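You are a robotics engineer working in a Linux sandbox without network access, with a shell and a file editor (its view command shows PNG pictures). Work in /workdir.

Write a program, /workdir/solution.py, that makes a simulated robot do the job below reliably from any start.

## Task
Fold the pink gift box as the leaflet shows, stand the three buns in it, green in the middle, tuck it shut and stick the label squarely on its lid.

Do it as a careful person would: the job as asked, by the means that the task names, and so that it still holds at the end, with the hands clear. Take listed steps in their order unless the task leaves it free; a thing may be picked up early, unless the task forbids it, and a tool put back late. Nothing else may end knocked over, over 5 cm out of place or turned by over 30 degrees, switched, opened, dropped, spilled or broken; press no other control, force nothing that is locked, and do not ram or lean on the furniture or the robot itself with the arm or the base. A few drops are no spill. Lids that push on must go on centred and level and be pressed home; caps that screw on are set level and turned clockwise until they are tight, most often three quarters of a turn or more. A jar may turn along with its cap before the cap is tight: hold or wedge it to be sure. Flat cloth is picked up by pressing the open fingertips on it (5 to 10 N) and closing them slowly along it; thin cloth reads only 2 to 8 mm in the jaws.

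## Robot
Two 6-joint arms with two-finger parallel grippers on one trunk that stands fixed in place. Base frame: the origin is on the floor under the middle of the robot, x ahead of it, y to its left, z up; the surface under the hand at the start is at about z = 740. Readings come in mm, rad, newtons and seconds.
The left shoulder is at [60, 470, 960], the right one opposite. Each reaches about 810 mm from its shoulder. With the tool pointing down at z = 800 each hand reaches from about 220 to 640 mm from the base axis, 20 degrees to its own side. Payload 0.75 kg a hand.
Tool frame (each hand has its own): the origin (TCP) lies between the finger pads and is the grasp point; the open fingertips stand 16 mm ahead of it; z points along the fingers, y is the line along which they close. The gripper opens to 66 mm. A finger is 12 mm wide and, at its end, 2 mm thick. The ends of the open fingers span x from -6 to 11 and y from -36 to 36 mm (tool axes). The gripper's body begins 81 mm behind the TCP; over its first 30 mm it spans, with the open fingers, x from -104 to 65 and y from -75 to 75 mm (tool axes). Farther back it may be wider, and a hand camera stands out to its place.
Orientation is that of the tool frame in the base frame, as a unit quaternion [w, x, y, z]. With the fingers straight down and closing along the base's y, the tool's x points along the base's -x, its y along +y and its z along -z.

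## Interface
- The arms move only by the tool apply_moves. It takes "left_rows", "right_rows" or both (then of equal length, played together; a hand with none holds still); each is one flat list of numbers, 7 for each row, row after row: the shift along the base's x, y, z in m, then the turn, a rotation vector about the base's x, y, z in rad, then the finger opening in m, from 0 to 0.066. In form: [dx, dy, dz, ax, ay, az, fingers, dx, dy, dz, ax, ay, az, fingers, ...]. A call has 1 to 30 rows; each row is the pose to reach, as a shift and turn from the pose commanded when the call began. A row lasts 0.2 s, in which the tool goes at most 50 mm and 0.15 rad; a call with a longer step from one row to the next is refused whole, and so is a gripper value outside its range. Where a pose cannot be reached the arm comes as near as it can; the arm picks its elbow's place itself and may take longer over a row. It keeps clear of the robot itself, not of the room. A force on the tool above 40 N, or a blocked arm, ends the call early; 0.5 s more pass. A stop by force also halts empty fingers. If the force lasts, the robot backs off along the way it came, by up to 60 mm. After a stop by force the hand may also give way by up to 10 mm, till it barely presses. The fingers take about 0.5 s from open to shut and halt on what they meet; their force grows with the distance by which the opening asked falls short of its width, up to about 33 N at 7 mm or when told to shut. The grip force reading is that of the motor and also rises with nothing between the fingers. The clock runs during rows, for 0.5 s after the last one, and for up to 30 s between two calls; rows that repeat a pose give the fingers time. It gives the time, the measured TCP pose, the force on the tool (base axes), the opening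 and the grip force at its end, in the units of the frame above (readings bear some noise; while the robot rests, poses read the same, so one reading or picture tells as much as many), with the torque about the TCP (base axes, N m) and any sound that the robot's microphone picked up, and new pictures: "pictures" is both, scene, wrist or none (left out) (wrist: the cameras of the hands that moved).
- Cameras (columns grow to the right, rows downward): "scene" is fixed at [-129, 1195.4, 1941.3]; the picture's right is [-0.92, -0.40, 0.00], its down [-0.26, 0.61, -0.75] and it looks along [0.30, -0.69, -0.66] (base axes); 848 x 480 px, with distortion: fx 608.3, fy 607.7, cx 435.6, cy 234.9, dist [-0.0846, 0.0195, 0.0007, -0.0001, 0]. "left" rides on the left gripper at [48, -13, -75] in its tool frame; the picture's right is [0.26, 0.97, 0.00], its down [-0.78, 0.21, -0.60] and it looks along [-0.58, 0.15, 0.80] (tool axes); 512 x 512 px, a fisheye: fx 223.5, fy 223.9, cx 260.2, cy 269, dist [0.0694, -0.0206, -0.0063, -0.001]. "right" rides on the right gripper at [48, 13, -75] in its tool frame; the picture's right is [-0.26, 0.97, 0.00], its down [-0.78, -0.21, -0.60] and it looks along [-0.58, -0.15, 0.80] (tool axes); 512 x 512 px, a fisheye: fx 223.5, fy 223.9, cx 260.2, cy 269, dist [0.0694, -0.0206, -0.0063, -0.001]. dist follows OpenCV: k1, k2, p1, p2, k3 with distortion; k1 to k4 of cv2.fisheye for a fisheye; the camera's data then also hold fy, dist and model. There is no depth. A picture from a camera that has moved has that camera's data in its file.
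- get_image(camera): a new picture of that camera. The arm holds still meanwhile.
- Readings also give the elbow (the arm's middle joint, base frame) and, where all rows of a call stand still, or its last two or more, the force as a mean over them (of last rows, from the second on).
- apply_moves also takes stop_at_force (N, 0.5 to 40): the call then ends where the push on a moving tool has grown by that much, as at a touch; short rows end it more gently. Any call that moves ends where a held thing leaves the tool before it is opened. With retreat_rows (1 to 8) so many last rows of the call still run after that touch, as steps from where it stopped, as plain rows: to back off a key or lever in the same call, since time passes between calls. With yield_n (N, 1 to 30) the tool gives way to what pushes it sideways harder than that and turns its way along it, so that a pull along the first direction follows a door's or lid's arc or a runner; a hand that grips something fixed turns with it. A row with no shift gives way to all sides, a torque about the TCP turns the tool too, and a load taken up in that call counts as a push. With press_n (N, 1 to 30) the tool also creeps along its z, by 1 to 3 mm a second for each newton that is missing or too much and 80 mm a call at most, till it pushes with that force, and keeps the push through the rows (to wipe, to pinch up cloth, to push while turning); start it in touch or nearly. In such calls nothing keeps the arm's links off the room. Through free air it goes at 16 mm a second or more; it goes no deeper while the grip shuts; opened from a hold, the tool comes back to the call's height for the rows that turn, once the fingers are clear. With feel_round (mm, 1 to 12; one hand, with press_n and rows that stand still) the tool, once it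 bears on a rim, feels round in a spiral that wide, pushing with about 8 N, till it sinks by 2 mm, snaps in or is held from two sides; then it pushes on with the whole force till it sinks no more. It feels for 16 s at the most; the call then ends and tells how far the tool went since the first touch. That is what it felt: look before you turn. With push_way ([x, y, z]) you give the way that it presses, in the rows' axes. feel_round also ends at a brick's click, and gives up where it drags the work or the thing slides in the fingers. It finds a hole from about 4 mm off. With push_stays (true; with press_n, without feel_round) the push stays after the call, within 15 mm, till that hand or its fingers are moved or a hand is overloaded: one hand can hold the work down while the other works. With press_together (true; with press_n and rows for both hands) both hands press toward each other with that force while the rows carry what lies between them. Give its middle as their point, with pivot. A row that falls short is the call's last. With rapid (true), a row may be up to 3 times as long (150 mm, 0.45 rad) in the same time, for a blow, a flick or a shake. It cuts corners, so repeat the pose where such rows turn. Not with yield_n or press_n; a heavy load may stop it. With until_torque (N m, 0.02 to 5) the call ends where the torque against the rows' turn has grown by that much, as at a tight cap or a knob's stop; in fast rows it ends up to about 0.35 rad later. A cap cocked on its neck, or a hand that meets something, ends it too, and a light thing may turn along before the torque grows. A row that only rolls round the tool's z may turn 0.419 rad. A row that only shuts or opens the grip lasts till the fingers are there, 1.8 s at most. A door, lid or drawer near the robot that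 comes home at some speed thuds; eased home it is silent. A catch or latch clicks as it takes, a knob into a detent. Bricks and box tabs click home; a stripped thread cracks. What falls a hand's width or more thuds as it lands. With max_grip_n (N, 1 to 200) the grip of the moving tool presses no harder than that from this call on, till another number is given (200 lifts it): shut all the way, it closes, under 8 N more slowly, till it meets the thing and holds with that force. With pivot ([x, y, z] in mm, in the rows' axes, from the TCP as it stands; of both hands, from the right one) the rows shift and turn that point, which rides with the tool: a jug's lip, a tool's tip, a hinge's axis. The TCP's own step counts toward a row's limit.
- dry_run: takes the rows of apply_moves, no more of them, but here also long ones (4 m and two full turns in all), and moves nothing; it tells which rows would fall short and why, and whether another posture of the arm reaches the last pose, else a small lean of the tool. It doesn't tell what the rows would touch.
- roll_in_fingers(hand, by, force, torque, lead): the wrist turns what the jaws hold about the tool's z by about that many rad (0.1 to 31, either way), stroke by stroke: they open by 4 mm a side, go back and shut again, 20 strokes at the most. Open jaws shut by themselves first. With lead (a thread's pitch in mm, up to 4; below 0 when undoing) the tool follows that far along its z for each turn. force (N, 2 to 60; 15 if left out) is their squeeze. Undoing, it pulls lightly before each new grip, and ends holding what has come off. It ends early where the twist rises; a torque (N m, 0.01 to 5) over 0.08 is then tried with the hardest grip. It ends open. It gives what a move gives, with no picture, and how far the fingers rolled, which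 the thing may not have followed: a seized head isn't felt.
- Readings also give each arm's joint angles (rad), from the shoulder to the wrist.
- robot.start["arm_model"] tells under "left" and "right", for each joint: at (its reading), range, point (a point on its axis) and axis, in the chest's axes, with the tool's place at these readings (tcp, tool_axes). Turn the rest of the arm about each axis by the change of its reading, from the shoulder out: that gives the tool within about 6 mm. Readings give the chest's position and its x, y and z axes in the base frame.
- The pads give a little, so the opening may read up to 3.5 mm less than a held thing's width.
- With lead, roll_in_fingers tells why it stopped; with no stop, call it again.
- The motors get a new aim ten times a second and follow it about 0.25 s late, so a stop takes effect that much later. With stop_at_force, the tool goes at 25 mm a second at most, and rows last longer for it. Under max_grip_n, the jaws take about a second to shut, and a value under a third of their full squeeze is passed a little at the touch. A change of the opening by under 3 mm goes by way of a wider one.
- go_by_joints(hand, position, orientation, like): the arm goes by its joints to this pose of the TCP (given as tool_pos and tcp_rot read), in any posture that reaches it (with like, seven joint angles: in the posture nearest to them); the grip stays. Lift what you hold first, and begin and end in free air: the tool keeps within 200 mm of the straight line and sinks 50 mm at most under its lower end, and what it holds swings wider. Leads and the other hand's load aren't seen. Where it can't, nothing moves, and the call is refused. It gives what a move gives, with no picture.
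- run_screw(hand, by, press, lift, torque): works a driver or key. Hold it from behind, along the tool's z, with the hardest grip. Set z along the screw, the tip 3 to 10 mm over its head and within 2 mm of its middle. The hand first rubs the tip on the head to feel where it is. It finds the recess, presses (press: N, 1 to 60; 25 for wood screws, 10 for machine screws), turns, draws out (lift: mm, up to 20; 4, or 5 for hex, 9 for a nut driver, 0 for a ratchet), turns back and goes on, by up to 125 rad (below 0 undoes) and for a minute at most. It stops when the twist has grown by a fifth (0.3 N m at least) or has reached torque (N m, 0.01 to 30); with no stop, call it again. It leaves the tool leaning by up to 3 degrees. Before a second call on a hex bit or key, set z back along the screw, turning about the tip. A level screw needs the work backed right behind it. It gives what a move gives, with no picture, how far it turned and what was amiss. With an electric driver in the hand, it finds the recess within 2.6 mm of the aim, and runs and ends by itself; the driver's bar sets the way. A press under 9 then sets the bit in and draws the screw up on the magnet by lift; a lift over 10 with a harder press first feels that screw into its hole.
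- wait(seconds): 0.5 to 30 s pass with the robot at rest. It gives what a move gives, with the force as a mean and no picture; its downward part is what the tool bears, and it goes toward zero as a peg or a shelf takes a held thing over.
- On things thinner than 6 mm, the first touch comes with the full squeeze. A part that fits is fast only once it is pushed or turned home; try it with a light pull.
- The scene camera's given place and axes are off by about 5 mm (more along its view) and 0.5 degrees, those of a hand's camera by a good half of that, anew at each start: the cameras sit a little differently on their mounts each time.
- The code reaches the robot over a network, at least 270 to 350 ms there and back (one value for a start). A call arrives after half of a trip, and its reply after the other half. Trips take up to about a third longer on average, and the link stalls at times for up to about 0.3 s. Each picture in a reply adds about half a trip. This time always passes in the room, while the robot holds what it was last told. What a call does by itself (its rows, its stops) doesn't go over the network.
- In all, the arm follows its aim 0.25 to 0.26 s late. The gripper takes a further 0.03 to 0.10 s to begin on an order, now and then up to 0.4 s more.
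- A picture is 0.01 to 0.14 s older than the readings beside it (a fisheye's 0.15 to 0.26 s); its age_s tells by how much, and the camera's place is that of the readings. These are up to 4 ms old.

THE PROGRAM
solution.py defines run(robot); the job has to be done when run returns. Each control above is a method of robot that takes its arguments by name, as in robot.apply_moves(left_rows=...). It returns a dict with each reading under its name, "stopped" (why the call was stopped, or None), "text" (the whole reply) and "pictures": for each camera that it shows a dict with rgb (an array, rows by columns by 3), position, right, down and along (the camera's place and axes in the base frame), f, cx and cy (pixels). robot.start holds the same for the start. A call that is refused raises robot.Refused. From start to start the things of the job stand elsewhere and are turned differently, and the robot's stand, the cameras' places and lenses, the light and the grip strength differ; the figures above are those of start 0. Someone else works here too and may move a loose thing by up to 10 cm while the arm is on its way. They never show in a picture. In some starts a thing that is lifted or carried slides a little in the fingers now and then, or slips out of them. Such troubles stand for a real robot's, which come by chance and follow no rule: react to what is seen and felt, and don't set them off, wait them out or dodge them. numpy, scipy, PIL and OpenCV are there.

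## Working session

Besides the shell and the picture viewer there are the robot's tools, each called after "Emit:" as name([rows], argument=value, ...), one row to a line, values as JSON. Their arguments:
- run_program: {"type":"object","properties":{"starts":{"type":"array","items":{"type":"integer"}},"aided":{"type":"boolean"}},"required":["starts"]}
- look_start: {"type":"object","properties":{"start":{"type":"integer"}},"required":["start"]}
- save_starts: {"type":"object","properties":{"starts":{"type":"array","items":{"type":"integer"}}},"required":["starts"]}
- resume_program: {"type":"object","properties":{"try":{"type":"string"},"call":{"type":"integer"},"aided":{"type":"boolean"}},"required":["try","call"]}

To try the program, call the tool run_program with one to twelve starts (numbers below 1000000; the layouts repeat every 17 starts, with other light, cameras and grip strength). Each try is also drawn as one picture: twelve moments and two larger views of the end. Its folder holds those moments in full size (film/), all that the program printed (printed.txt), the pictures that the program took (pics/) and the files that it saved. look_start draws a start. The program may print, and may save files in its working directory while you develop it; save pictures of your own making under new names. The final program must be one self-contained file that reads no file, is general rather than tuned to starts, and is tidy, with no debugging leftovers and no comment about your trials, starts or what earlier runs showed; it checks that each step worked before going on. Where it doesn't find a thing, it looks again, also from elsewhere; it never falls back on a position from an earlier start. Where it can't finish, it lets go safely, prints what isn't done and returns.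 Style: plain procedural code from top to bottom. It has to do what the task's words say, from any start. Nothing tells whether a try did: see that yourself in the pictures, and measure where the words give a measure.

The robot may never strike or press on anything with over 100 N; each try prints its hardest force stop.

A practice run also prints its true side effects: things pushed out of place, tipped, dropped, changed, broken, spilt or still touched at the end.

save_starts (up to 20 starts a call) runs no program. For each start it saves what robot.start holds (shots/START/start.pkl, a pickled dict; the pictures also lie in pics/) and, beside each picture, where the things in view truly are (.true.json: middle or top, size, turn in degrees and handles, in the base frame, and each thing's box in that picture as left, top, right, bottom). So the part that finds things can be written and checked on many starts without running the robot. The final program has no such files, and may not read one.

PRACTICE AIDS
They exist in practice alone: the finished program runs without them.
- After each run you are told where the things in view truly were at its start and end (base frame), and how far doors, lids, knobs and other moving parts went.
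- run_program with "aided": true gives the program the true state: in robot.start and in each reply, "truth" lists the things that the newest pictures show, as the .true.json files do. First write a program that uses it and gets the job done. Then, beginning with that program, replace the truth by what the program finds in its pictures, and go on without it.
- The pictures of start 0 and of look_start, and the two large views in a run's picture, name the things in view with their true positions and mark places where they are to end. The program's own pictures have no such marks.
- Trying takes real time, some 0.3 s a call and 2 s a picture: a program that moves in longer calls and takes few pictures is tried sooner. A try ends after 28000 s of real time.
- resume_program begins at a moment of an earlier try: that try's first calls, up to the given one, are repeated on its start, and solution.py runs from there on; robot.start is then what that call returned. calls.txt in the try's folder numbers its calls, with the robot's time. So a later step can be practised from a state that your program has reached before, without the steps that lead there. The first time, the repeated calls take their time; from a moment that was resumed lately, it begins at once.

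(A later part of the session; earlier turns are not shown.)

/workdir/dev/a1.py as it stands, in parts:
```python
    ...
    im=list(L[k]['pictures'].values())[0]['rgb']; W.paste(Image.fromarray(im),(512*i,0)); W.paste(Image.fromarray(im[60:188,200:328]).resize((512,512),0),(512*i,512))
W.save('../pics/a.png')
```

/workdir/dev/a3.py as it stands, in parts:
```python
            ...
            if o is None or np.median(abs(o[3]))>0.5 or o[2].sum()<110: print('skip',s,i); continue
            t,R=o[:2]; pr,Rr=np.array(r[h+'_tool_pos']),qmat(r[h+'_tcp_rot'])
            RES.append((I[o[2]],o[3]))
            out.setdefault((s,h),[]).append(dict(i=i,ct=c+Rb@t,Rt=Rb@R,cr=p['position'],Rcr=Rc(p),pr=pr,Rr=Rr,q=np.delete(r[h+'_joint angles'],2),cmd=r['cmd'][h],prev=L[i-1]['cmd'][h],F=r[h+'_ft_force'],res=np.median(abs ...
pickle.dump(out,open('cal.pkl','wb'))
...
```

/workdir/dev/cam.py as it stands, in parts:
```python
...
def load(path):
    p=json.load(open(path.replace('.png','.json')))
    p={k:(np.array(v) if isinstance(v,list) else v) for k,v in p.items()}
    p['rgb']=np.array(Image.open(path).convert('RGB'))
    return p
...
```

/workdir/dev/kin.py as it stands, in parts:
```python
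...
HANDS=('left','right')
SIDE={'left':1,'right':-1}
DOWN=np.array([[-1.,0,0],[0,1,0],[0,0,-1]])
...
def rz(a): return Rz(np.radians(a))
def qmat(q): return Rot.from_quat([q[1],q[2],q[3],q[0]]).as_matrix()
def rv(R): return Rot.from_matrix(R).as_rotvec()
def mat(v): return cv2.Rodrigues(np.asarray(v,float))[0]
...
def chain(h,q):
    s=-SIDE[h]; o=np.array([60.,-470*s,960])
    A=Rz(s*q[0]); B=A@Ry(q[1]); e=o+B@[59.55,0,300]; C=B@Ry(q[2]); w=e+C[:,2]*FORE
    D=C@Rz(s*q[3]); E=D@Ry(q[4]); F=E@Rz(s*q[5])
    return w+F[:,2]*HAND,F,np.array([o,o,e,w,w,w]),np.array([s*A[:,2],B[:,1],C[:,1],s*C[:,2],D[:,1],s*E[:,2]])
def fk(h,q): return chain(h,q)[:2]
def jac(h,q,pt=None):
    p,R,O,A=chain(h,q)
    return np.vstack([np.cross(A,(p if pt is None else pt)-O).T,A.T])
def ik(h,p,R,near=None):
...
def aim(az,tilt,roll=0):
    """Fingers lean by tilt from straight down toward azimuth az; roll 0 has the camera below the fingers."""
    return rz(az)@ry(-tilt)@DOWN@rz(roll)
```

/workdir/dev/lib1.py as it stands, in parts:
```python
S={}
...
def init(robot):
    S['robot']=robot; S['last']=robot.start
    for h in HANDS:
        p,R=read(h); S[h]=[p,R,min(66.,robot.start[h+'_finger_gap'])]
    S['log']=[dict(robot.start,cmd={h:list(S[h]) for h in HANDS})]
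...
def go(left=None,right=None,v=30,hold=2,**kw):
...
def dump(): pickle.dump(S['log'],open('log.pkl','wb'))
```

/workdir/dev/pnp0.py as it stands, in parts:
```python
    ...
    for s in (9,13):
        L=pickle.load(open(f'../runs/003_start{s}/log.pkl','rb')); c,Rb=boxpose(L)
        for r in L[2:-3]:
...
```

```bash
cd /workdir/dev; cat > a4.py <<'EOF'
from kin import *
np.set_printoptions(precision=1,suppress=True,linewidth=190)
out=pickle.load(open('cal.pkl','rb'))
def CAM(h):
    s=SIDE[h]; R=np.array([[0.2562*s,0.9666,0],[-0.7758,0.2057*s,-0.5965],[-0.5766,0.1528*s,0.8026]]).T
    return np.array([48.25,-12.8*s,-73.9]),mat(rv(R))
def grav(h,q):
    p,R,O,A=chain(h,q); w=O[3]; e=O[2]; o=O[0]
    t=np.zeros(6)
    for m,c,n in ((1.0,w+R[:,2]*90,6),(0.7,(w+e)/2,3),(0.8,(o+e)/2,2)):
        t[:n]+=(np.cross(c-O,[0,0,-9.8*m])*A).sum(1)[:n]/1000
    return t
def model(h,d,x):
    q=d['q']; g=grav(h,q)
    p,R=fk(h,q+x[:6]/1000+x[12:18]*g/1000+x[24:30]*np.tanh(g/0.05)/1000+x[30:36]*d['sg']/1000+x[36:42]*(q-[0.9,0.4,1.5,0,1,0])/1000); c,C=CAM(h)
    B=mat(x[21:24]/1000); o=np.array([350,0,740.])
    return o+B@(p+R@(c+x[6:9])-o)+x[18:21],B@R@mat(x[9:12]/1000)@C
def res(h,D,x):
    r=[]
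    for d in D:
        c,C=model(h,d,x); tip=CAM(h)[1].T@([0,0,16]-CAM(h)[0]); r.append(np.r_[c+C@tip-d['ct']-d['Rt']@tip,rv(C@d['Rt'].T)*200])
    return np.array(r)
if __name__=='__main__':
  for name,idx in (('off',list(range(12))),('sag',list(range(18))),('base',list(range(24))),('play',list(range(30))),('dir',list(range(36))),('gain',list(range(42)))):
    print(name)
    for (s,h),D in out.items():
        for d in D: d['sg']=np.sign(ik(h,*d['cmd'][:2])-ik(h,*d['prev'][:2]))
        def f(y):
            x=np.zeros(42); x[idx]=y; return np.r_[res(h,D,x).ravel(),y/30]
        o=least_squares(f,np.zeros(len(idx)),loss='soft_l1'); r=o.fun[:-len(idx)].reshape(-1,6)
        print(s,h[0],np.round(np.median(abs(r),0)*1.48,2).tolist(),*([o.x[i:i+6] for i in range(0,len(idx),6)] if name in('off','sag','base') else [o.x[-6:]]))
EOF
time python3 a4.py
```

```text
off
9 l [0.63, 1.16, 0.74, 0.69, 0.51, 0.51] [  4.4   7.6  -3.1 -31.4  11.5  22.8] [ -4.1   0.1   3.3  -1.2  -3.  -22.7]
9 r [0.72, 0.54, 0.63, 0.6, 0.56, 0.46] [-29.9  -4.3   7.5  75.5  -1.5  -3.7] [-1.8  1.4 -2.9  2.2 -2.3 -3.8]
13 l [0.95, 1.66, 0.98, 0.93, 0.85, 0.7] [ 12.1 -11.   18.1   4.9 -42.3  13.1] [  0.7   2.2   0.5   1.7  -3.6 -13.2]
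13 r [0.64, 0.72, 0.8, 0.34, 0.23, 0.27] [ 14.2   1.3  -0.  -31.4 -12.2   1.2] [ 2.1 -0.3 -3.9  1.8 -6.6  1.2]
1 l [0.54, 1.33, 1.36, 1.02, 0.4, 0.46] [ 18.   19.2 -14.4 -72.3  15.6  11.9] [ -3.2   0.2  -1.2   0.1  -3.5 -11.8]
1 r [0.62, 0.9, 1.46, 1.3, 1.68, 0.76] [-12.5   7.3 -16.3  21.4  31.3   6.9] [ 0.4  1.2  0.  -2.3 -0.3  6.8]
12 l [0.74, 1.35, 1.27, 1.32, 0.42, 0.57] [-27.5 -21.3  25.8 101.4 -33.5 -15.4] [-0.1  2.2 -4.9 -3.6 -5.1 15.2]
12 r [0.73, 0.84, 1.17, 0.43, 0.32, 0.23] [  9.6  -0.6   1.8 -14.7 -16.7   6.1] [ 1.1  0.7  0.2 -5.2 -0.7  6.1]
sag
9 l [0.59, 1.13, 0.58, 0.82, 0.56, 0.48] [  4.6  15.9  -7.5 -32.2  11.1  22.9] [ -4.1   0.1   3.   -1.2  -3.2 -22.8] [-0.  -1.   1.1 -4.8 -2.8  0. ]
9 r [0.8, 0.47, 0.59, 0.49, 0.55, 0.43] [-30.   -7.4   6.8  75.7  -1.8  -3.7] [-1.9  1.4 -2.9  2.3 -2.2 -3.8] [-0.   0.4  0.3 -0.5 -1.   0. ]
13 l [0.82, 1.94, 0.43, 0.81, 0.5, 0.52] [ 11.6 -30.   21.7   5.8 -41.9  13.1] [  0.7   2.2   1.4   1.7  -2.6 -13.2] [-0.   2.2 -0.6  6.9  7.   0. ]
13 r [0.66, 0.67, 0.76, 0.29, 0.26, 0.3] [ 14.1   2.7  -3.9 -31.4 -12.5   1.2] [ 2.1 -0.3 -3.9  1.8 -6.6  1.2] [ 0.  -0.2  1.1 -1.2 -0.4  0. ]
1 l [0.52, 1.29, 1.13, 1.08, 0.48, 0.26] [ 18.7  27.9 -22.6 -74.3  15.2  12.6] [ -3.2   0.1  -1.5   0.3  -3.4 -12.5] [ 0.  -1.1  2.1 -9.3  4.   0. ]
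1 r [0.57, 0.83, 1.3, 1.23, 1.88, 0.88] [-12.5   3.7  -5.2  21.4  31.7   6.9] [ 0.4  1.3  0.4 -2.3 -0.3  6.8] [ 0.   0.4 -3.1  4.1  6.6  0. ]
12 l [0.86, 1.27, 1.18, 1.01, 0.61, 0.49] [-28.7 -37.2  37.1 104.3 -33.5 -16.4] [-0.2  2.2 -4.4 -3.7 -4.7 16.3] [-0.   2.  -2.8 10.9 -2.8  0. ]
12 r [0.81, 0.92, 1.1, 0.48, 0.39, 0.25] [  9.5  -3.8  -1.9 -14.4 -16.9   5.9] [ 1.1  0.7  0.5 -5.3 -0.5  5.9] [-0.   0.3  1.1  3.   0.   0. ]
base
9 l [0.42, 0.42, 0.4, 0.25, 0.36, 0.33] [  5.5  -3.8   8.9 -30.7   6.4  25.4] [ -4.2  -0.1   4.1  -0.8  -3.3 -25.3] [-0.  -0.1  0.8 -0.2  0.8  0. ] [ 1.9 -1.6 -0.7  2.7  1.3 -5.9]
9 r [0.47, 0.4, 0.34, 0.26, 0.28, 0.22] [-14.5   4.2   4.2  73.9  -2.1  -0.7] [-2.   1.7 -2.3  2.7 -1.7 -0.8] [ 0.  -0.  -0.2  0.3  0.2  0. ] [ 6.1 -4.5  3.8  5.6 -0.8 -9.3]
13 l [0.51, 0.36, 0.39, 0.28, 0.28, 0.25] [  1.6   8.1 -11.4   4.4 -35.6   8.6] [ 0.6  2.6  0.6  0.9 -2.9 -8.7] [-0.   0.2  0.8  0.8 -0.  -0. ] [-8.1  2.2  1.7 -1.   0.2  1.4]
13 r [0.48, 0.47, 0.45, 0.28, 0.29, 0.26] [  6.7  -0.4  -0.5 -33.9 -12.   -0.3] [ 1.9 -0.2 -4.3  2.3 -6.3 -0.2] [ 0.   0.1  0.7 -0.3 -0.1  0. ] [-3.4  3.6  0.2  3.5  2.3  3.9]
1 l [0.44, 0.41, 0.56, 0.35, 0.41, 0.34] [ 10.8  14.1   0.4 -65.4  10.6  11.5] [ -3.2   0.4  -1.    1.5  -2.8 -11.5] [ 0.  -0.   0.1 -0.8  0.5 -0. ] [ 0.6 -4.1  1.9  3.9 -9.1 -9.8]
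1 r [0.41, 0.51, 0.45, 0.42, 0.36, 0.46] [-3.3 -7.2 -3.7 14.  29.5 10.8] [ 0.1  2.   0.3  0.   1.  10.7] [ 0.   0.2 -1.1 -0.4  0.1  0. ] [ 1.8 -0.9 -2.8  1.3 14.5 -2.1]
12 l [0.55, 0.38, 0.53, 0.32, 0.32, 0.21] [-16.1  -2.5   1.8  94.  -31.4 -14.4] [-0.3  1.9 -2.9 -4.8 -5.2 14.3] [0.  0.  0.7 4.6 5.  0. ] [ 0.5  6.3  4.8 -9.5  5.4 13.3]
12 r [0.47, 0.43, 0.64, 0.37, 0.35, 0.37] [  3.6  -4.6   0.4 -18.2 -15.7   3.9] [ 0.9  0.7  0.4 -4.7  0.2  3.9] [ 0.   0.3 -0.2  0.1  1.4 -0. ] [-4.4  1.7 -1.3  1.5  6.6  1. ]
play
9 l [0.4, 0.38, 0.41, 0.31, 0.38, 0.33] [ 0.  -2.1  4.6  0.5  0.6  0. ]
9 r [0.45, 0.42, 0.33, 0.29, 0.27, 0.23] [ 0.   2.2  2.2 -0.3  0.5  0. ]
13 l [0.51, 0.39, 0.4, 0.31, 0.31, 0.26] [ 0.   4.5 -6.  -0.3  0.7  0. ]
13 r [0.48, 0.44, 0.46, 0.26, 0.28, 0.26] [ 0.  -0.3 -0.3  0.1 -0.3  0. ]
1 l [0.39, 0.37, 0.52, 0.37, 0.39, 0.35] [-0.   6.9  0.3  0.3 -1.2  0. ]
1 r [0.45, 0.58, 0.44, 0.48, 0.35, 0.43] [ 0.  -3.7 -1.6  0.   1.1  0. ]
12 l [0.54, 0.36, 0.54, 0.31, 0.32, 0.2] [-0.  -1.2  0.9 -0.1  0.3  0. ]
12 r [0.44, 0.42, 0.66, 0.32, 0.35, 0.35] [-0.  -2.3  0.3 -0.3  0.5  0. ]
dir
9 l [0.35, 0.41, 0.37, 0.3, 0.36, 0.33] [ 0.2  0.5  0.5 -0.  -0.1 -0.1]
9 r [0.39, 0.39, 0.42, 0.26, 0.29, 0.16] [-0.1 -0.2 -0.5 -0.3 -0.6 -0.1]
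13 l [0.49, 0.37, 0.34, 0.24, 0.3, 0.27] [ 0.   0.2  0.1 -0.3  0.3 -0.7]
13 r [0.46, 0.49, 0.53, 0.25, 0.32, 0.27] [ 0.1  0.4 -0.  -0.4 -0.3 -0.2]
1 l [0.38, 0.38, 0.54, 0.33, 0.39, 0.26] [-0.1  0.   0.3 -0.5 -0.3 -1.1]
1 r [0.33, 0.54, 0.4, 0.48, 0.35, 0.47] [-0.2  0.1 -0.3 -0.7 -0.   0.2]
12 l [0.48, 0.39, 0.53, 0.3, 0.26, 0.2] [ 0.  -0.2 -0.2  0.1 -0.8 -0.4]
12 r [0.39, 0.52, 0.63, 0.37, 0.31, 0.27] [ 0.2 -0.4 -0.1 -0.5  0.3 -0.3]
gain
9 l [0.32, 0.37, 0.39, 0.32, 0.38, 0.28] [ 0.7  6.7  1.7 -1.3 -0.5  0.1]
9 r [0.39, 0.37, 0.34, 0.23, 0.27, 0.14] [ 0.   2.9  2.2 -0.6  0.1  0.3]
13 l [0.5, 0.39, 0.35, 0.28, 0.28, 0.26] [ 0.9  2.5 -0.  -1.4 -0.8 -0. ]
13 r [0.42, 0.53, 0.52, 0.26, 0.28, 0.27] [-1.2  2.4  0.9 -2.2  0.1  0.4]
1 l [0.41, 0.36, 0.52, 0.35, 0.32, 0.24] [ 1.8  1.7  0.6 -1.1  1.8  0.2]
1 r [0.44, 0.55, 0.48, 0.47, 0.31, 0.4] [-3.3 -0.1  0.4 -2.2  0.6  0.3]
12 l [0.48, 0.41, 0.49, 0.32, 0.25, 0.2] [ 0.8  3.2  2.5 -1.6 -0.7  0.1]
12 r [0.47, 0.56, 0.58, 0.36, 0.35, 0.31] [-0.8  7.5  3.4 -2.2  0.5  0.4]
real	6m55.000s
user	7m4.420s
sys	0m0.080s
```

```bash
cd /workdir/dev; cat > a5.py <<'EOF'
from kin import *
import matplotlib; matplotlib.use('Agg'); import matplotlib.pyplot as plt
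fig,ax=plt.subplots(4,3,figsize=(18,12))
for k,(s,h) in enumerate(((9,'left'),(12,'left'),(9,'right'),(12,'right'))):
    L=pickle.load(open(f'../runs/003_start{s}/log.pkl','rb'))
    L=L[:39] if h=='left' else L[38:]
    q=np.array([ik(h,*r['cmd'][h][:2]) for r in L])
    e=np.array([np.degrees(rv(qmat(r[h+'_tcp_rot'])@r['cmd'][h][1].T)) for r in L])
    et=np.array([np.degrees(rv(r['cmd'][h][1].T@qmat(r[h+'_tcp_rot']))) for r in L])
    yaw=np.array([np.degrees(np.arctan2(-r['cmd'][h][1][1,0],-r['cmd'][h][1][0,0])) for r in L])
    E=np.array([np.delete(r[h+'_joint angles'],2) for r in L])-q
    ax[k,0].plot(yaw,e,'o'); ax[k,1].plot(yaw,et,'o'); ax[k,2].plot(q[:,5],E[:,4],'o')
plt.tight_layout(); plt.savefig('../pics/a.png',dpi=70)
EOF
python3 a5.py
```

```text
Traceback (most recent call last):
  File "/workdir/dev/a5.py", line 2, in <module>
    import matplotlib; matplotlib.use('Agg'); import matplotlib.pyplot as plt
    ^^^^^^^^^^^^^^^^^
ModuleNotFoundError: No module named 'matplotlib'
```

View /workdir/pics/a.png

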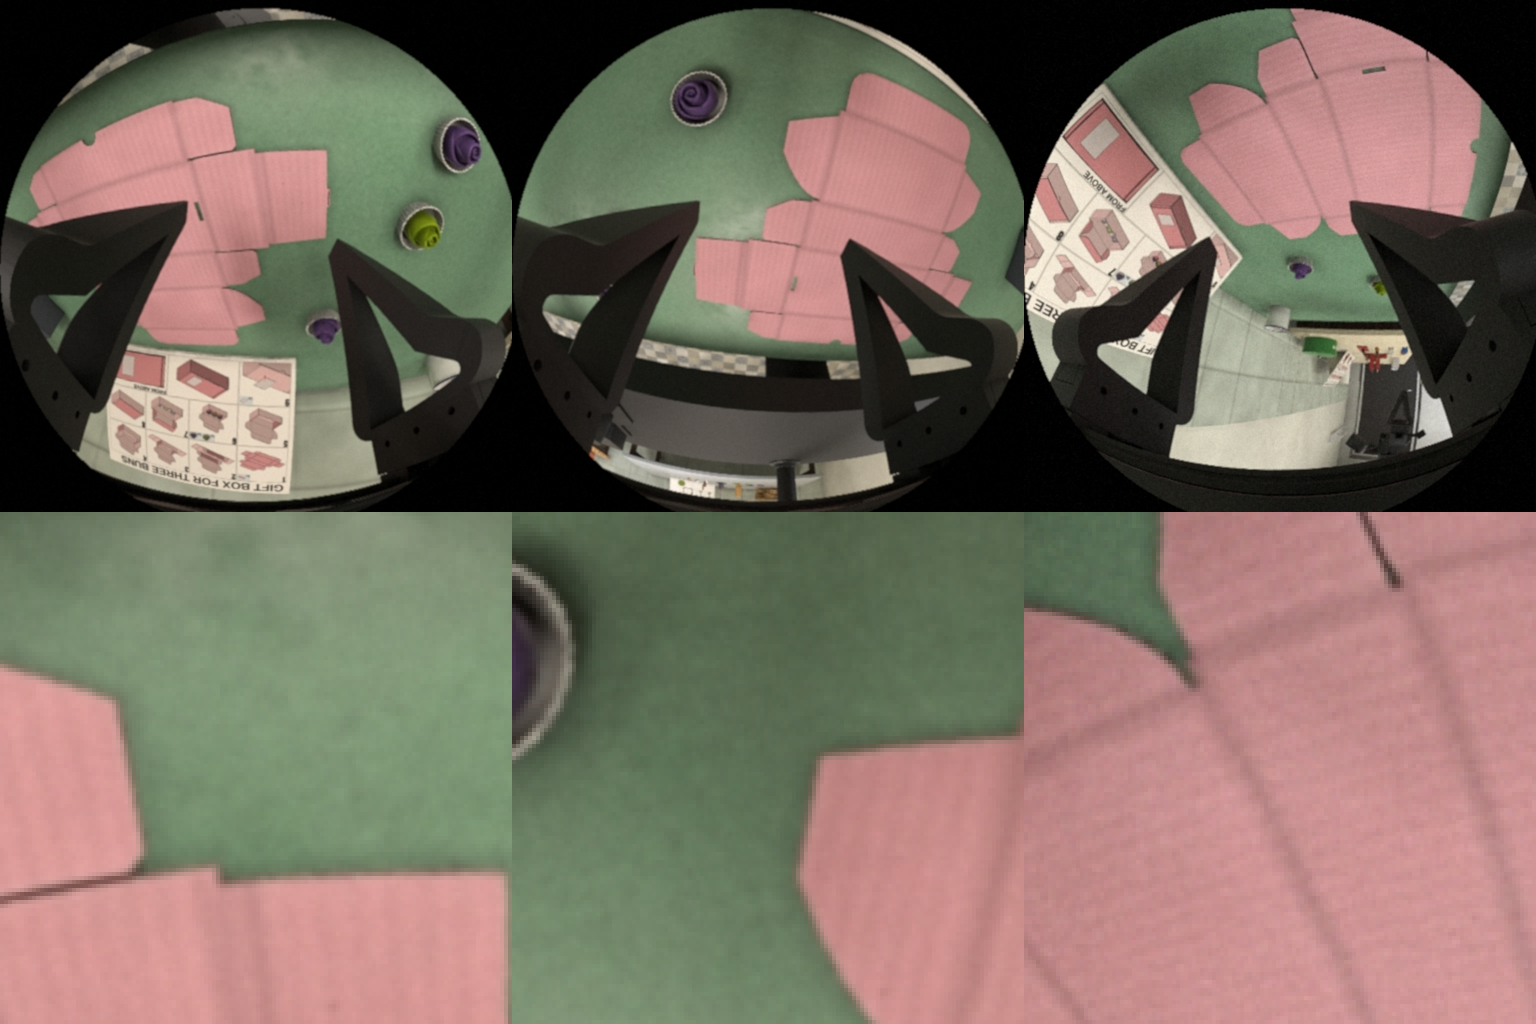

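```bash
cd /workdir/dev; cat > a5.py <<'EOF'
from kin import *
np.set_printoptions(precision=1,suppress=True,linewidth=190)
for s in (9,12,13):
  for h in HANDS:
    L=pickle.load(open(f'../runs/003_start{s}/log.pkl','rb')); R0=qmat(L[0][h+'_tcp_rot'])
    idx=range(2,38) if h=='left' else range(39,75)
    X=[];Y=[]
    for i in idx:
        r=L[i]; p,R=r['cmd'][h][:2]; p0,Rp=L[i-1]['cmd'][h][:2]; q=ik(h,p,R); w=rv(R@Rp.T)
        Q=[ik(h,p0+(p-p0)*t,mat(w*t)@Rp) for t in np.linspace(0,1,20)]
        z=Q[0].copy()
        for a in Q: z=np.clip(z,a-0.008,a+0.008)
        sg=(q-z)/0.008
        _,_,O,A=chain(h,q); J=jac(h,q); Ji=np.linalg.inv(J)
        g=lambda c:(np.cross(c,[0,0,-1])*A).sum(1)
        cols=[Ji[:,k]*1000 for k in range(3)]+[Ji[:,3:]@R[:,k] for k in range(3)]+list(np.diag(sg))+list(np.diag(g(R[:,0]))[3:])+list(np.diag(g(R[:,2]))[3:5])+list(np.diag(g((O[3]-O)/300))[1:3])+list(np.eye(6)[1:3])
        X.append(np.array(cols).T); Y.append((np.delete(r[h+'_joint angles'],2)-q)*1000)
    X=np.concatenate(X);Y=np.concatenate(Y); x=np.linalg.lstsq(X,Y,rcond=None)[0]
    print(s,h,'res',(Y-X@x).reshape(-1,6).std(0),'d',x[:3],'E',x[3:6],rv(R0.T@DOWN)*1000,'fric',x[6:12],'gx',x[12:15],'gz',x[15:17],x[17:])
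EOF
python3 a5.py
```

```text
9 left res [2.5 3.6 4.3 3.2 3.3 4.1] d [ 1.4 -0.4  8.3] E [  3.6 -19.3  -0.6] [  6. -20.   0.] fric [-3.8 -9.9 -7.1 -1.3 -0.5 -5.1] gx [-1.3  1.   4.6] gz [7.7 1.5] [ 9.4 13.6  5.6 -3.1]
9 right res [2.3 4.4 4.6 4.6 3.6 5.4] d [ 0.6 -0.5 10.6] E [-20.4 -13.2   1.1] [-20. -14.   8.] fric [ -3.7 -11.3  -8.6  -0.7  -2.6  -5.2] gx [-2.1 -0.4  0.5] gz [7.7 7.4] [9.8 0.2 5.1 7. ]
12 left res [2.  2.4 3.3 3.4 3.4 3.4] d [0.4 0.6 6.6] E [  6.1 -15.5  -0.1] [  6. -18.  -2.] fric [ -3.2 -10.3  -6.7  -2.3  -1.1  -7.1] gx [ 1.2  0.4 -2.6] gz [6.8 4.7] [ 9.3  7.2 11.1 -4.5]
12 right res [1.7 3.7 3.7 4.3 3.9 4.3] d [ 0.6  1.1 12.7] E [-25.5 -14.4  -2.1] [-22. -14.   8.] fric [ -4.5 -11.4  -8.3  -2.5  -0.8  -4.6] gx [ 0.6 -2.4 -2.2] gz [7.6 7.9] [11.7 -2.   0.2 11.2]
13 left res [2.2 2.1 2.8 4.2 2.6 4.4] d [ 0.6 -0.1  6. ] E [ 12.8 -15.8  -1.4] [ 14. -16.  -2.] fric [ -3.1 -10.5  -7.8  -0.9  -2.   -6.7] gx [-2.9 -4.1  5.3] gz [9.8 8.7] [12.2  3.  -1.1  4.5]
13 right res [1.8 3.5 3.2 3.7 3.3 3.7] d [ 0.7  0.7 10.2] E [-21.6 -15.3  -1. ] [-18. -12.   6.] fric [ -2.5 -11.7  -6.9  -1.   -2.5  -4.1] gx [-0.  -1.6 -4.6] gz [8.7 6. ] [12.3 -2.8  0.2 10.8]
```

```bash
cd /workdir/dev; sed -i "s/S\[h\]=\[p,R,min(66./S[h]=[p+[0.6,0,8],DOWN,min(66./" lib1.py; cat > e3.py <<'EOF'
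def run(robot):
    init(robot); t0=time.time(); rng=np.random.default_rng(2)
    for p,az,tilt,roll in (((300,300,900),0,0,0),((420,120,880),0,0,0),((420,100,880),60,40,0),((550,120,900),50,45,90),((400,120,860),90,70,150),((300,120,860),90,30,90),((250,140,860),0,30,0)):
        go(**{h:(np.array(p)*[1,SIDE[h],1],aim(-az*SIDE[h],tilt,roll*SIDE[h]),0) for h in HANDS})
        q={h:ik(h,*S[h][:2]) for h in HANDS}; sg=rng.choice([-1,1],6)
        for a in (30,60,52,44,36,28,20,10,0,-30,-30,-30,-22,-14,-6,2,10,20,30):
            go(**{h:(*fk(h,q[h]+sg*a/1000),0) for h in HANDS},hold=0,v=6); S['log'][-1]['ident']=a
    go(left=([380,300,950],DOWN,66),right=([350,-150,950],DOWN,0),pictures='wrist')
    go(left=([380,130,980],aim(-90,70,0),66),right=([345,-100,850],DOWN,0))
    for g in (0,66):
        for a in (-90,-45,0,45,90,135,180)[::1 if g==0 else -1]:
            go(right=([345,-100,850],rz(a)@DOWN,g),hold=6); go(left=tuple(S['left']),right=tuple(S['right']),pictures='wrist'); S['log'][-1]['hull']=(g,a)
    go(left=([380,300,950],DOWN,66),right=([350,-200,850],rz(90)@DOWN,0))
    go(right=([350,-260,775],DOWN,0),pictures='wrist')
    for z in list(range(770,738,-2))+list(range(740,780,4)):
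        r=go(right=([350,-260,z],DOWN,0),pictures='wrist' if z==740 else 'none'); print(z,r['right_tool_pos'],r['right_mean force'],len(r['truth'])); S['log'][-1]['touch']=z
    dump(); print('real',time.time()-t0)
EOF
cat kin.py lib1.py e3.py > ../solution.py
```

```text
(no output)
```

Emit:
run_program(starts=[9,12], aided=true)

```text
start 9: the program ran to its end; ended at 307 s after 198 calls; force stops 1, the hardest at 40 N; side effects: none; picture: runs/004_start9/film.png
truly, at the start (base frame, mm): pink gift box middle [351.0, 5.0, 741.0], turned -90.0 degrees; purple cased bun middle [291.0, 362.0, 759.0], turned -103.0 degrees; green cased bun middle [383.0, 335.0, 759.0], turned -61.0 degrees; purple cased bun middle [547.0, 235.0, 759.0], turned 18.0 degrees; order label middle [438.0, -392.0, 815.0], turned -74.0 degrees; pink gift box right outer wall middle [351.0, -127.0, 741.0], turned to -0.0 degrees (shut 90.0, open 0.0); pink gift box right front ear middle [272.0, -117.0, 741.0], turned to -0.0 degrees (shut 90.0, open 0.0); pink gift box right wall top middle [351.0, -160.0, 741.0], turned to -0.0 degrees (shut 90.0, open 0.0); pink gift box right back ear middle [430.0, -117.0, 741.0], turned to 0.0 degrees (shut 90.0, open 0.0); pink gift box front wall middle [271.0, 5.0, 741.0], turned to 0.0 degrees (shut 90.0, open 0.0); pink gift box right inner wall middle [351.0, -191.0, 741.0], turned to -0.0 degrees (shut 90.0, open 0.0); pink gift box back wall middle [432.0, 5.0, 741.0], turned to -0.0 degrees (shut 90.0, open 0.0); pink gift box right lid wing middle [511.0, -108.0, 741.0], turned to 0.0 degrees (shut 90.0, open 0.0); pink gift box lid middle [510.0, 5.0, 741.0], turned to -0.0 degrees (shut 90.0, open 0.0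); pink gift box left inner wall middle [351.0, 202.0, 741.0], turned to -0.0 degrees (shut 90.0, open 0.0); pink gift box left outer wall middle [351.0, 138.0, 741.0], turned to -0.0 degrees (shut 90.0, open 0.0)
truly, at the end (base frame, mm): pink gift box middle [351.0, 5.0, 741.0], turned -90.0 degrees; purple cased bun middle [291.0, 362.0, 759.0], turned -103.0 degrees; green cased bun middle [383.0, 335.0, 759.0], turned -61.0 degrees; purple cased bun middle [547.0, 235.0, 759.0], turned 18.0 degrees; order label middle [438.0, -392.0, 815.0], turned -74.0 degrees; label feeder middle [484.0, -379.0, 777.0], turned -74.0 degrees; pink gift box right lid wing middle [511.0, -108.0, 741.0], turned to 0.0 degrees (shut 90.0, open 0.0); pink gift box right back ear middle [430.0, -117.0, 741.0], turned to 0.0 degrees (shut 90.0, open 0.0); pink gift box right inner wall middle [351.0, -191.0, 741.0], turned to -0.0 degrees (shut 90.0, open 0.0); pink gift box right wall top middle [351.0, -160.0, 741.0], turned to -0.0 degrees (shut 90.0, open 0.0); pink gift box right outer wall middle [351.0, -127.0, 741.0], turned to -0.0 degrees (shut 90.0, open 0.0); pink gift box left lid wing middle [511.0, 118.0, 741.0], turned to 0.0 degrees (shut 90.0, open 0.0); pink gift box lid middle [510.0, 5.0, 741.0], turned to -0.0 degrees (shut 90.0, open 0.0); pink gift box left back ear middle [430.0, 128.0, 741.0], turned to 0.0 degrees (shut 90.0, open 0.0); pink gift box tuck flap middle [586.0, 5.0, 741.0], turned to -0.0 degrees (shut 90.0, open 0.0); pink gift box left inner wall middle [351.0, 202.0, 741.0], turned to -0.0 degrees (shut 90.0, open 0.0)
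truly, parts that move: pink gift box right outer wall turns from 90 (shut) to 0 (open) degrees: -0 at the start, -0 to -0 on the way, -0 at the end; pink gift box right front ear turns from 90 (shut) to 0 (open) degrees: -0 at the start, -0 to -0 on the way, -0 at the end; pink gift box right wall top turns from 90 (shut) to 0 (open) degrees: -0 at the start, -0 to -0 on the way, -0 at the end; pink gift box right back ear turns from 90 (shut) to 0 (open) degrees: 0 at the start, 0 to 0 on the way, 0 at the end; pink gift box front wall turns from 90 (shut) to 0 (open) degrees: 0 at the start, 0 to 0 on the way, 0 at the end; pink gift box right inner wall turns from 90 (shut) to 0 (open) degrees: -0 at the start, -0 to -0 on the way, -0 at the end; pink gift box back wall turns from 90 (shut) to 0 (open) degrees: -0 at the start, -0 to -0 on the way, -0 at the end; pink gift box right lid wing turns from 90 (shut) to 0 (open) degrees: 0 at the start, 0 to 0 on the way, 0 at the end
770 [515.9, -259.9, 805.6] [1.16, -0.48, 5.39] 16
768 [516.6, -260.0, 805.9] [-1.07, -1.55, 9.43] 16
766 [516.8, -260.0, 806.1] [-3.7, -1.99, 10.76] 16
764 [517.8, -260.0, 806.9] [-4.82, -2.08, 14.01] 16
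762 [518.5, -259.9, 807.2] [-6.73, -2.71, 16.43] 16
760 [518.9, -259.8, 807.4] [-8.02, -2.98, 19.81] 16
758 [519.4, -259.8, 807.6] [-10.63, -3.61, 23.33] 16
756 [520.4, -260.0, 808.1] [-11.85, -3.71, 26.13] 16
754 [520.8, -260.0, 808.3] [-13.95, -4.4, 29.34] 16
752 [521.2, -259.9, 808.5] [-16.98, -5.11, 31.6] 16
time_s: 284.2
left_tool_pos: [547.2, 290.7, 960.6]
left_tcp_rot: [-0.18, -0.464, 0.776, -0.388]
left_ft_force: [-2.6, 0.6, -0.9]
left_mean force: [3.62, -0.26, -1.19]
left_torque: [0.01, -0.04, 0.01]
left_finger_gap: 65.8
left_grip_force: 0.1
left_joint angles: [0.054, 0.487, 0.0, 1.461, 0.951, 1.216, 0.768]
left_elbow: [253.1, 460.1, 1197.2]
right_tool_pos: [522.5, -259.5, 810.1]
right_tcp_rot: [-0.081, 0.703, 0.616, 0.346]
right_ft_force: [-1.5, 0.5, 5.5]
right_mean force: [-19.11, -5.03, 34.73]
right_torque: [-0.68, 0.33, -0.31]
right_finger_gap: 0.0
right_grip_force: 0.2
right_joint angles: [0.26, 0.534, 0.0, 1.902, 1.354, 0.449, 0.768]
right_elbow: [257.0, -418.0, 1188.2]
right joints allow a turn about the tool's z of: [2.269, -3.84]
chest position: [-0.1, 0.1, 960.0]
chest axes: [[1.0, 0.0001, 0.0001], [-0.0001, 1.0, -0.0001], [-0.0001, 0.0001, 1.0]]
stops so far: 1, the hardest at 40 N
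stopped in row 3 (right hand): the force on the tool passed its limit at 40 N (the readings are from after the stop); the commanded pose is now the measured one
750 [522.5, -259.5, 810.1] [-19.11, -5.03, 34.73] 16
748 [522.9, -259.3, 811.0] [-1.41, 0.01, 3.7] 16
746 [523.3, -259.0, 811.2] [-1.42, -0.83, 5.33] 16
744 [523.9, -259.1, 811.2] [-4.47, -1.48, 9.56] 16
742 [525.0, -259.1, 811.6] [-5.79, -1.53, 12.88] 16
740 [525.7, -259.1, 812.0] [-8.34, -2.09, 16.76] 16
740 [525.7, -259.1, 812.0] [-7.83, -1.18, 17.99] 16
744 [524.1, -258.5, 810.9] [-3.6, 0.32, 11.28] 16
748 [522.3, -258.4, 809.8] [1.5, 0.75, 3.47] 16
752 [520.9, -258.9, 808.8] [1.85, 0.63, 0.64] 16
756 [519.5, -259.4, 808.4] [2.38, 0.93, -2.51] 16
760 [519.2, -259.4, 811.8] [1.64, 0.54, -3.02] 16
764 [519.2, -259.4, 815.3] [1.74, 0.92, -2.99] 16
768 [518.8, -259.6, 819.1] [1.76, 0.72, -2.93] 16
772 [518.2, -260.0, 822.3] [0.89, 0.63, -2.72] 16
776 [518.5, -259.8, 826.3] [0.46, 0.04, -2.96] 16
real 243.31594610214233

start 12: the program ran to its end; ended at 297 s after 198 calls; force stops 1, the hardest at 42 N; side effects: none; picture: runs/004_start12/film.png
truly, at the start (base frame, mm): pink gift box middle [348.0, 46.0, 741.0], turned -92.0 degrees; purple cased bun middle [249.0, 354.0, 759.0], turned -103.0 degrees; green cased bun middle [384.0, 368.0, 759.0], turned -31.0 degrees; purple cased bun middle [484.0, 258.0, 759.0], turned 42.0 degrees; order label middle [466.0, -341.0, 815.0], turned -102.0 degrees; pink gift box back wall middle [429.0, 44.0, 741.0], turned to -0.0 degrees (shut 90.0, open 0.0); pink gift box right outer wall middle [343.0, -86.0, 741.0], turned to -0.0 degrees (shut 90.0, open 0.0); pink gift box front wall middle [268.0, 49.0, 741.0], turned to 0.0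 degrees (shut 90.0, open 0.0); pink gift box right back ear middle [422.0, -79.0, 741.0], turned to 0.0 degrees (shut 90.0, open 0.0); pink gift box right front ear middle [264.0, -73.0, 741.0], turned to -0.0 degrees (shut 90.0, open 0.0); pink gift box right wall top middle [342.0, -118.0, 741.0], turned to -0.0 degrees (shut 90.0, open 0.0); pink gift box right inner wall middle [341.0, -150.0, 741.0], turned to -0.0 degrees (shut 90.0, open 0.0); pink gift box lid middle [507.0, 41.0, 741.0], turned to -0.0 degrees (shut 90.0, open 0.0); pink gift box right lid wing middle [503.0, -72.0, 741.0], turned to 0.0 degrees (shut 90.0, open 0.0); pink gift box left outer wall middle [353.0, 179.0, 741.0], turned to -0.0 degrees (shut 90.0, open 0.0); pink gift box left inner wall middle [355.0, 243.0, 741.0], turned to -0.0 degrees (shut 90.0, open 0.0)
truly, at the end (base frame, mm): pink gift box middle [348.0, 46.0, 741.0], turned -92.0 degrees; green cased bun middle [384.0, 368.0, 759.0], turned -31.0 degrees; purple cased bun middle [484.0, 258.0, 759.0], turned 42.0 degrees; order label middle [466.0, -341.0, 815.0], turned -102.0 degrees; label feeder middle [513.0, -350.0, 777.0], turned -102.0 degrees; pink gift box right lid wing middle [503.0, -72.0, 741.0], turned to 0.0 degrees (shut 90.0, open 0.0); pink gift box right back ear middle [422.0, -79.0, 741.0], turned to 0.0 degrees (shut 90.0, open 0.0); pink gift box right inner wall middle [341.0, -150.0, 741.0], turned to -0.0 degrees (shut 90.0, open 0.0); pink gift box right wall top middle [342.0, -118.0, 741.0], turned to -0.0 degrees (shut 90.0, open 0.0); pink gift box right outer wall middle [343.0, -86.0, 741.0], turned to -0.0 degrees (shut 90.0, open 0.0); pink gift box left lid wing middle [512.0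, 154.0, 741.0], turned to 0.0 degrees (shut 90.0, open 0.0); pink gift box left back ear middle [431.0, 166.0, 741.0], turned to 0.0 degrees (shut 90.0, open 0.0); pink gift box lid middle [507.0, 41.0, 741.0], turned to -0.0 degrees (shut 90.0, open 0.0); pink gift box tuck flap middle [582.0, 38.0, 741.0], turned to -0.0 degrees (shut 90.0, open 0.0); leaflet middle [741.0, 82.0, 873.0], turned -87.0 degrees; pink gift box back wall middle [429.0, 44.0, 741.0], turned to -0.0 degrees (shut 90.0, open 0.0)
truly, parts that move: pink gift box back wall turns from 90 (shut) to 0 (open) degrees: -0 at the start, -0 to -0 on the way, -0 at the end; pink gift box right outer wall turns from 90 (shut) to 0 (open) degrees: -0 at the start, -0 to -0 on the way, -0 at the end; pink gift box front wall turns from 90 (shut) to 0 (open) degrees: 0 at the start, 0 to 0 on the way, 0 at the end; pink gift box right back ear turns from 90 (shut) to 0 (open) degrees: 0 at the start, 0 to 0 on the way, 0 at the end; pink gift box right front ear turns from 90 (shut) to 0 (open) degrees: -0 at the start, -0 to -0 on the way, -0 at the end; pink gift box right wall top turns from 90 (shut) to 0 (open) degrees: -0 at the start, -0 to -0 on the way, -0 at the end; pink gift box right inner wall turns from 90 (shut) to 0 (open) degrees: -0 at the start, -0 to -0 on the way, -0 at the end; pink gift box lid turns from 90 (shut) to 0 (open) degrees: -0 at the start, -0 to -0 on the way, -0 at the end
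770 [514.9, -255.9, 810.8] [1.12, -0.45, 4.41] 16
768 [515.2, -255.7, 810.7] [-0.44, -1.31, 5.15] 16
766 [515.5, -255.4, 810.8] [-0.32, -1.01, 6.47] 16
764 [515.8, -255.1, 810.6] [-2.55, -2.06, 9.68] 16
762 [516.2, -254.8, 810.6] [-4.04, -2.33, 12.98] 16
760 [516.7, -254.5, 810.5] [-6.07, -3.03, 15.38] 16
758 [517.2, -254.0, 810.4] [-7.05, -3.6, 18.29] 16
756 [517.3, -253.8, 810.4] [-8.3, -3.84, 20.59] 16
754 [517.9, -253.4, 810.6] [-9.93, -4.63, 22.35] 16
752 [518.3, -253.0, 810.6] [-10.55, -4.56, 23.45] 16
750 [519.2, -252.4, 810.4] [-11.66, -4.79, 25.55] 16
748 [519.6, -252.1, 810.4] [-12.42, -5.85, 27.16] 16
746 [520.2, -251.3, 810.3] [-11.1, -4.33, 27.38] 16
744 [520.7, -251.1, 810.1] [-14.56, -5.6, 31.95] 16
time_s: 281.4
left_tool_pos: [548.9, 293.2, 959.2]
left_tcp_rot: [-0.177, -0.467, 0.776, -0.386]
left_ft_force: [1.5, 0.0, -0.4]
left_mean force: [1.87, 0.15, -0.39]
left_torque: [-0.02, 0.04, -0.05]
left_finger_gap: 65.7
left_grip_force: 0.0
left_joint angles: [0.051, 0.489, 0.0, 1.457, 0.944, 1.213, 0.773]
left_elbow: [253.2, 460.1, 1196.9]
right_tool_pos: [524.6, -253.1, 811.9]
right_tcp_rot: [-0.082, 0.687, 0.629, 0.355]
right_ft_force: [1.7, -0.3, -0.8]
right_mean force: [-17.78, -6.9, 34.09]
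right_torque: [-0.01, -0.05, -0.03]
right_finger_gap: 0.0
right_grip_force: 0.1
right_joint angles: [0.265, 0.543, 0.0, 1.888, 1.379, 0.464, 0.712]
right_elbow: [259.1, -415.9, 1186.0]
right joints allow a turn about the tool's z of: [2.269, -3.665]
chest position: [0.0, 0.0, 960.0]
chest axes: [[1.0, 0.0001, -0.0001], [-0.0001, 1.0, 0.0], [0.0001, 0.0, 1.0]]
stops so far: 1, the hardest at 42 N
stopped in row 3 (right hand): the force on the tool passed its limit at 42 N (the readings are from after the stop); the commanded pose is now the measured one
742 [524.6, -253.1, 811.9] [-17.78, -6.9, 34.09] 16
740 [524.2, -253.1, 811.7] [0.64, 0.07, 1.0] 16
740 [524.0, -253.0, 811.5] [0.78, 0.02, 1.02] 16
744 [523.7, -253.0, 811.3] [3.31, 1.06, 0.65] 16
748 [522.1, -253.5, 811.0] [2.75, 0.83, -2.13] 16
752 [520.6, -253.5, 812.4] [2.07, 0.61, -3.54] 16
756 [520.9, -253.5, 816.6] [2.01, 0.18, -2.91] 16
760 [520.5, -253.4, 820.4] [1.83, 0.58, -2.74] 16
764 [520.4, -253.5, 823.7] [1.91, 0.06, -2.99] 16
768 [520.3, -253.3, 828.5] [1.86, 0.96, -2.97] 16
772 [519.9, -253.4, 832.3] [1.71, 0.34, -3.08] 16
776 [519.7, -253.4, 836.1] [1.84, 0.49, -2.83] 16
real 239.07975268363953
```

```bash
cd /workdir/dev; cat > a6.py <<'EOF'
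from kin import *
np.set_printoptions(precision=1,suppress=True,linewidth=190)
L=pickle.load(open(f'../runs/004_start9/log.pkl','rb'))
for i,r in enumerate(L):
    t=r['text'].split('chest axes')[1].split('\n')[1:]
    t=[x for x in t if not x.startswith('stops so')]
    if t: print(i,t)
for i in list(range(21,41)):
    r=L[i]; h='right'; q=ik(h,*r['cmd'][h][:2])
    print(i,r['time_s'],r.get('ident'),(np.delete(r[h+'_joint angles'],2)-q)*1000,np.array(r[h+'_tool_pos'])-r['cmd'][h][0],r[h+'_ft_force'],np.round(jac(h,q).T@np.r_[np.array(r[h+'_ft_force'])/1000,r[h+'_torque']],2).tolist())
EOF
python3 a6.py | cut -c1-420 | head -50
```

```text
183 ['stopped in row 3 (right hand): the force on the tool passed its limit at 40 N (the readings are from after the stop); the commanded pose is now the measured one']
21 31.1 None [ -1.3   3.3  19.9   0.    3.2 -12.3] [-4.1 -4.9 -6.5] [-4.5, -4.2, -0.9] [0.11, 0.92, 2.04, -0.01, 1.2, -0.05]
22 33.0 30 [  5.7  31.3   9.9  -0.   12.2 -14.3] [ -7.3  -2.8 -18.8] [-0.5, -0.1, -1.7] [0.2, 0.84, 0.58, -0.01, 0.05, -0.06]
23 34.9 60 [  5.7  28.3  16.9  -1.    4.2 -18.3] [ -6.8  -2.  -19. ] [0.0, -0.1, -2.6] [0.02, 1.27, 0.75, -0.12, -0.02, -0.07]
24 36.1 52 [-3.3 20.3  6.9  6.   4.2 -8.3] [ -1.8  -2.9 -12. ] [3.3, 2.3, -0.2] [-0.33, 0.03, -0.91, -0.06, -0.71, 0.06]
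25 37.4 44 [-3.3 12.3  2.9  0.   3.2 -2.3] [ 0.1 -2.2 -6.3] [2.4, 1.8, 0.3] [-0.17, -0.25, -0.86, -0.03, -0.56, 0.02]
26 38.6 36 [-7.3  4.3 -0.1  4.   9.2 -4.3] [ 0.4 -3.  -1.7] [1.0, 0.8, 1.8] [-0.09, -0.93, -0.84, 0.01, -0.22, 0.04]
27 39.9 28 [-5.3  3.3  0.9  2.   9.2 -1.3] [ 0.2 -2.9 -1.3] [0.8, 0.6, 1.2] [-0.12, -0.61, -0.57, 0.03, -0.15, 0.06]
28 41.2 20 [-7.3  5.3 -4.1  6.  10.2 -7.3] [ 1.1 -2.5 -1.5] [0.4, 1.5, 2.2] [0.35, -1.19, -1.01, 0.22, -0.26, 0.06]
29 42.4 10 [-4.3  0.3  3.9  4.   6.2 -3.3] [-0.2 -2.7 -1.3] [1.2, -0.1, 1.7] [-0.49, -0.93, -0.73, -0.12, -0.18, 0.03]
30 43.7 0 [-5.3 -0.7  3.9  2.   5.2 -1.3] [-0.3 -3.2 -1. ] [1.8, 0.9, 2.6] [-0.35, -1.42, -1.27, -0.1, -0.35, 0.04]
31 45.6 -30 [-5.3  2.3  1.9  7.   5.2 -4.3] [-0.3 -2.6 -2.1] [0.6, 1.6, 2.0] [0.31, -1.14, -1.02, 0.18, -0.29, 0.04]
32 46.6 -30 [-5.3  4.3  1.9  6.   4.2 -4.3] [-0.  -2.6 -2.8] [-0.6, -0.9, 2.1] [-0.17, -0.93, -0.23, 0.01, 0.23, 0.07]
33 47.7 -30 [-5.3  4.3  3.9  6.   4.2 -4.3] [-0.1 -2.7 -3. ] [-0.1, 0.1, 2.0] [0.0, -0.98, -0.53, 0.07, 0.03, 0.07]
34 49.0 -22 [  2.7  12.3  11.9  -2.    4.2 -11.3] [-4.5 -3.3 -9.1] [-0.8, -1.5, -0.1] [-0.17, 0.2, 0.52, -0.12, 0.32, -0.08]
35 50.2 -14 [ 5.7 20.3 13.9 -3.   9.2 -8.3] [ -6.8  -4.1 -13.7] [-1.4, -1.9, -1.1] [-0.14, 0.75, 1.01, -0.11, 0.46, -0.04]
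36 51.5 -6 [  4.7  28.3  16.9  -3.    2.2 -13.3] [ -7.5  -4.6 -18.6] [-0.6, -0.8, -2.8] [0.0, 1.4, 1.0, -0.06, 0.11, -0.08]
37 52.8 2 [  3.7  31.3  14.9   0.    3.2 -14.3] [ -7.   -3.9 -19.9] [0.1, -0.7, -2.9] [-0.23, 1.45, 0.91, -0.13, 0.04, -0.06]
38 54.0 10 [  6.7  30.3  13.9  -3.    6.2 -13.3] [ -7.9  -3.3 -19.1] [-0.8, -1.1, -3.0] [-0.05, 1.54, 1.19, -0.09, 0.21, -0.07]
39 55.3 20 [  2.7  28.3  20.9   3.    3.2 -14.3] [ -7.   -4.3 -19.9] [0.7, -0.6, -2.8] [-0.4, 1.32, 0.7, -0.23, -0.1, -0.06]
40 56.6 30 [  2.7  27.3  16.9   1.    3.2 -17.3] [ -6.5  -3.9 -19.1] [-0.4, 0.9, -2.3] [0.53, 1.22, 0.67, 0.11, 0.03, -0.06]
```

```bash
cd /workdir/dev; cat > a6.py <<'EOF'
from kin import *
np.set_printoptions(precision=1,suppress=True,linewidth=190)
L=pickle.load(open(f'../runs/004_start9/log.pkl','rb'))
e0=np.zeros(3)
for i,r in enumerate(L):
    h='right'; e=np.array(r[h+'_tool_pos'])-r['cmd'][h][0]
    if np.linalg.norm(e-e0)>22: print(i,e,r['time_s'],L[i-1]['time_s'],r['cmd'][h][0],L[i-1]['cmd'][h][0],ik(h,*r['cmd'][h][:2]),L[i-1][h+'_joint angles'],r[h+'_joint angles'],[ (k,v) for k,v in r.items() if k not in L[22] and k not in('cmd',)]); print(r['text'][-900:])
    e0=e
EOF
python3 a6.py | cut -c1-820 | head -30
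```

```text
81 [147.3  -9.2  16.4] 114.8 113.6 [ 400. -120.  860.] [ 571.1 -130.9  897.7] [0.4 0.6 2.  1.7 1.  1.1] [0.52, 0.569, 0.0, 1.531, 0.667, 0.36, -2.449] [0.517, 0.557, 0.0, 1.634, 1.108, 0.316, -3.035] [('left hand out of reach, approached as far as the arm can', 'row 2 (row 2: joint 6 at its end (1 is at the shoulder); short by 11.0 mm and 0.105 rad)'), ('right hand out of reach, approached as far as the arm can', 'row 2 (row 2: joint 6 at its end (1 is at the shoulder); short by 10.0 mm and 0.087 rad)')]
.515, 0.569, 0.0, 1.627, 1.127, 0.314, -3.049]
left_elbow: [244.0, 366.1, 1180.9]
left hand out of reach, approached as far as the arm can: row 2 (row 2: joint 6 at its end (1 is at the shoulder); short by 11.0 mm and 0.105 rad)
right_tool_pos: [547.3, -129.2, 876.4]
right_tcp_rot: [-0.378, 0.877, -0.251, 0.157]
right_ft_force: [5.0, 3.4, -2.1]
right_torque: [0.01, 0.03, 0.03]
right_finger_gap: 0.0
right_grip_force: 26.1
right_joint angles: [0.517, 0.557, 0.0, 1.634, 1.108, 0.316, -3.035]
right_elbow: [242.0, -367.0, 1183.0]
right hand out of reach, approached as far as the arm can: row 2 (row 2: joint 6 at its end (1 is at the shoulder); short by 10.0 mm and 0.087 rad)
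left joints allow a turn about the tool's z of: [0.0, -6.109]
right joints allow a turn about the tool's z of: [6.109, 0.0]
chest position: [0.0, 0.0, 960.1]
chest axes: [[1.0, 0.0, 0.0], [0.0, 1.0, 0.0], [0.0, 0.0, 1.0]]
142 [169.7 -27.4  33.7] 206.9 203.3 [ 345. -100.  850.] [ 350. -150.  950.] [0.9 0.5 1.5 0.  1.1 0.9] [0.386, 0.424, 0.0, 1.464, 0.742, 0.955, 1.33] [0.463, 0.581, 0.0, 1.494, 0.85, 0.761, 1.222] [('left hand out of reach, approached as far as the arm can', 'row 12 (row 12: joint 2 at its end (1 is at the shoulder); short by 3.0 mm and 0.035 rad)')]

left_ft_force: [-13.0, 3.0, 3.8]
left_torque: [0.13, -0.09, 0.01]
left_finger_gap: 65.8
left_grip_force: 0.0
left_joint angles: [0.204, 1.187, 0.0, 0.333, 1.417, 1.89, 0.127]
left_elbow: [354.0, 409.0, 1017.1]
left hand out of reach, approached as far as the arm can: row 12 (row 12: joint 2 at its end (1 is at the shoulder); short by 3.0 mm and 0.035 rad)
right_tool_pos: [514.7, -127.4, 883.7]
right_tcp_rot: [-0.15, 0.568, 0.743, 0.321]
right_ft_force: [0.7, 0.9, 1.2]
right_torque: [-0.03, 0.03, -0.03]
```

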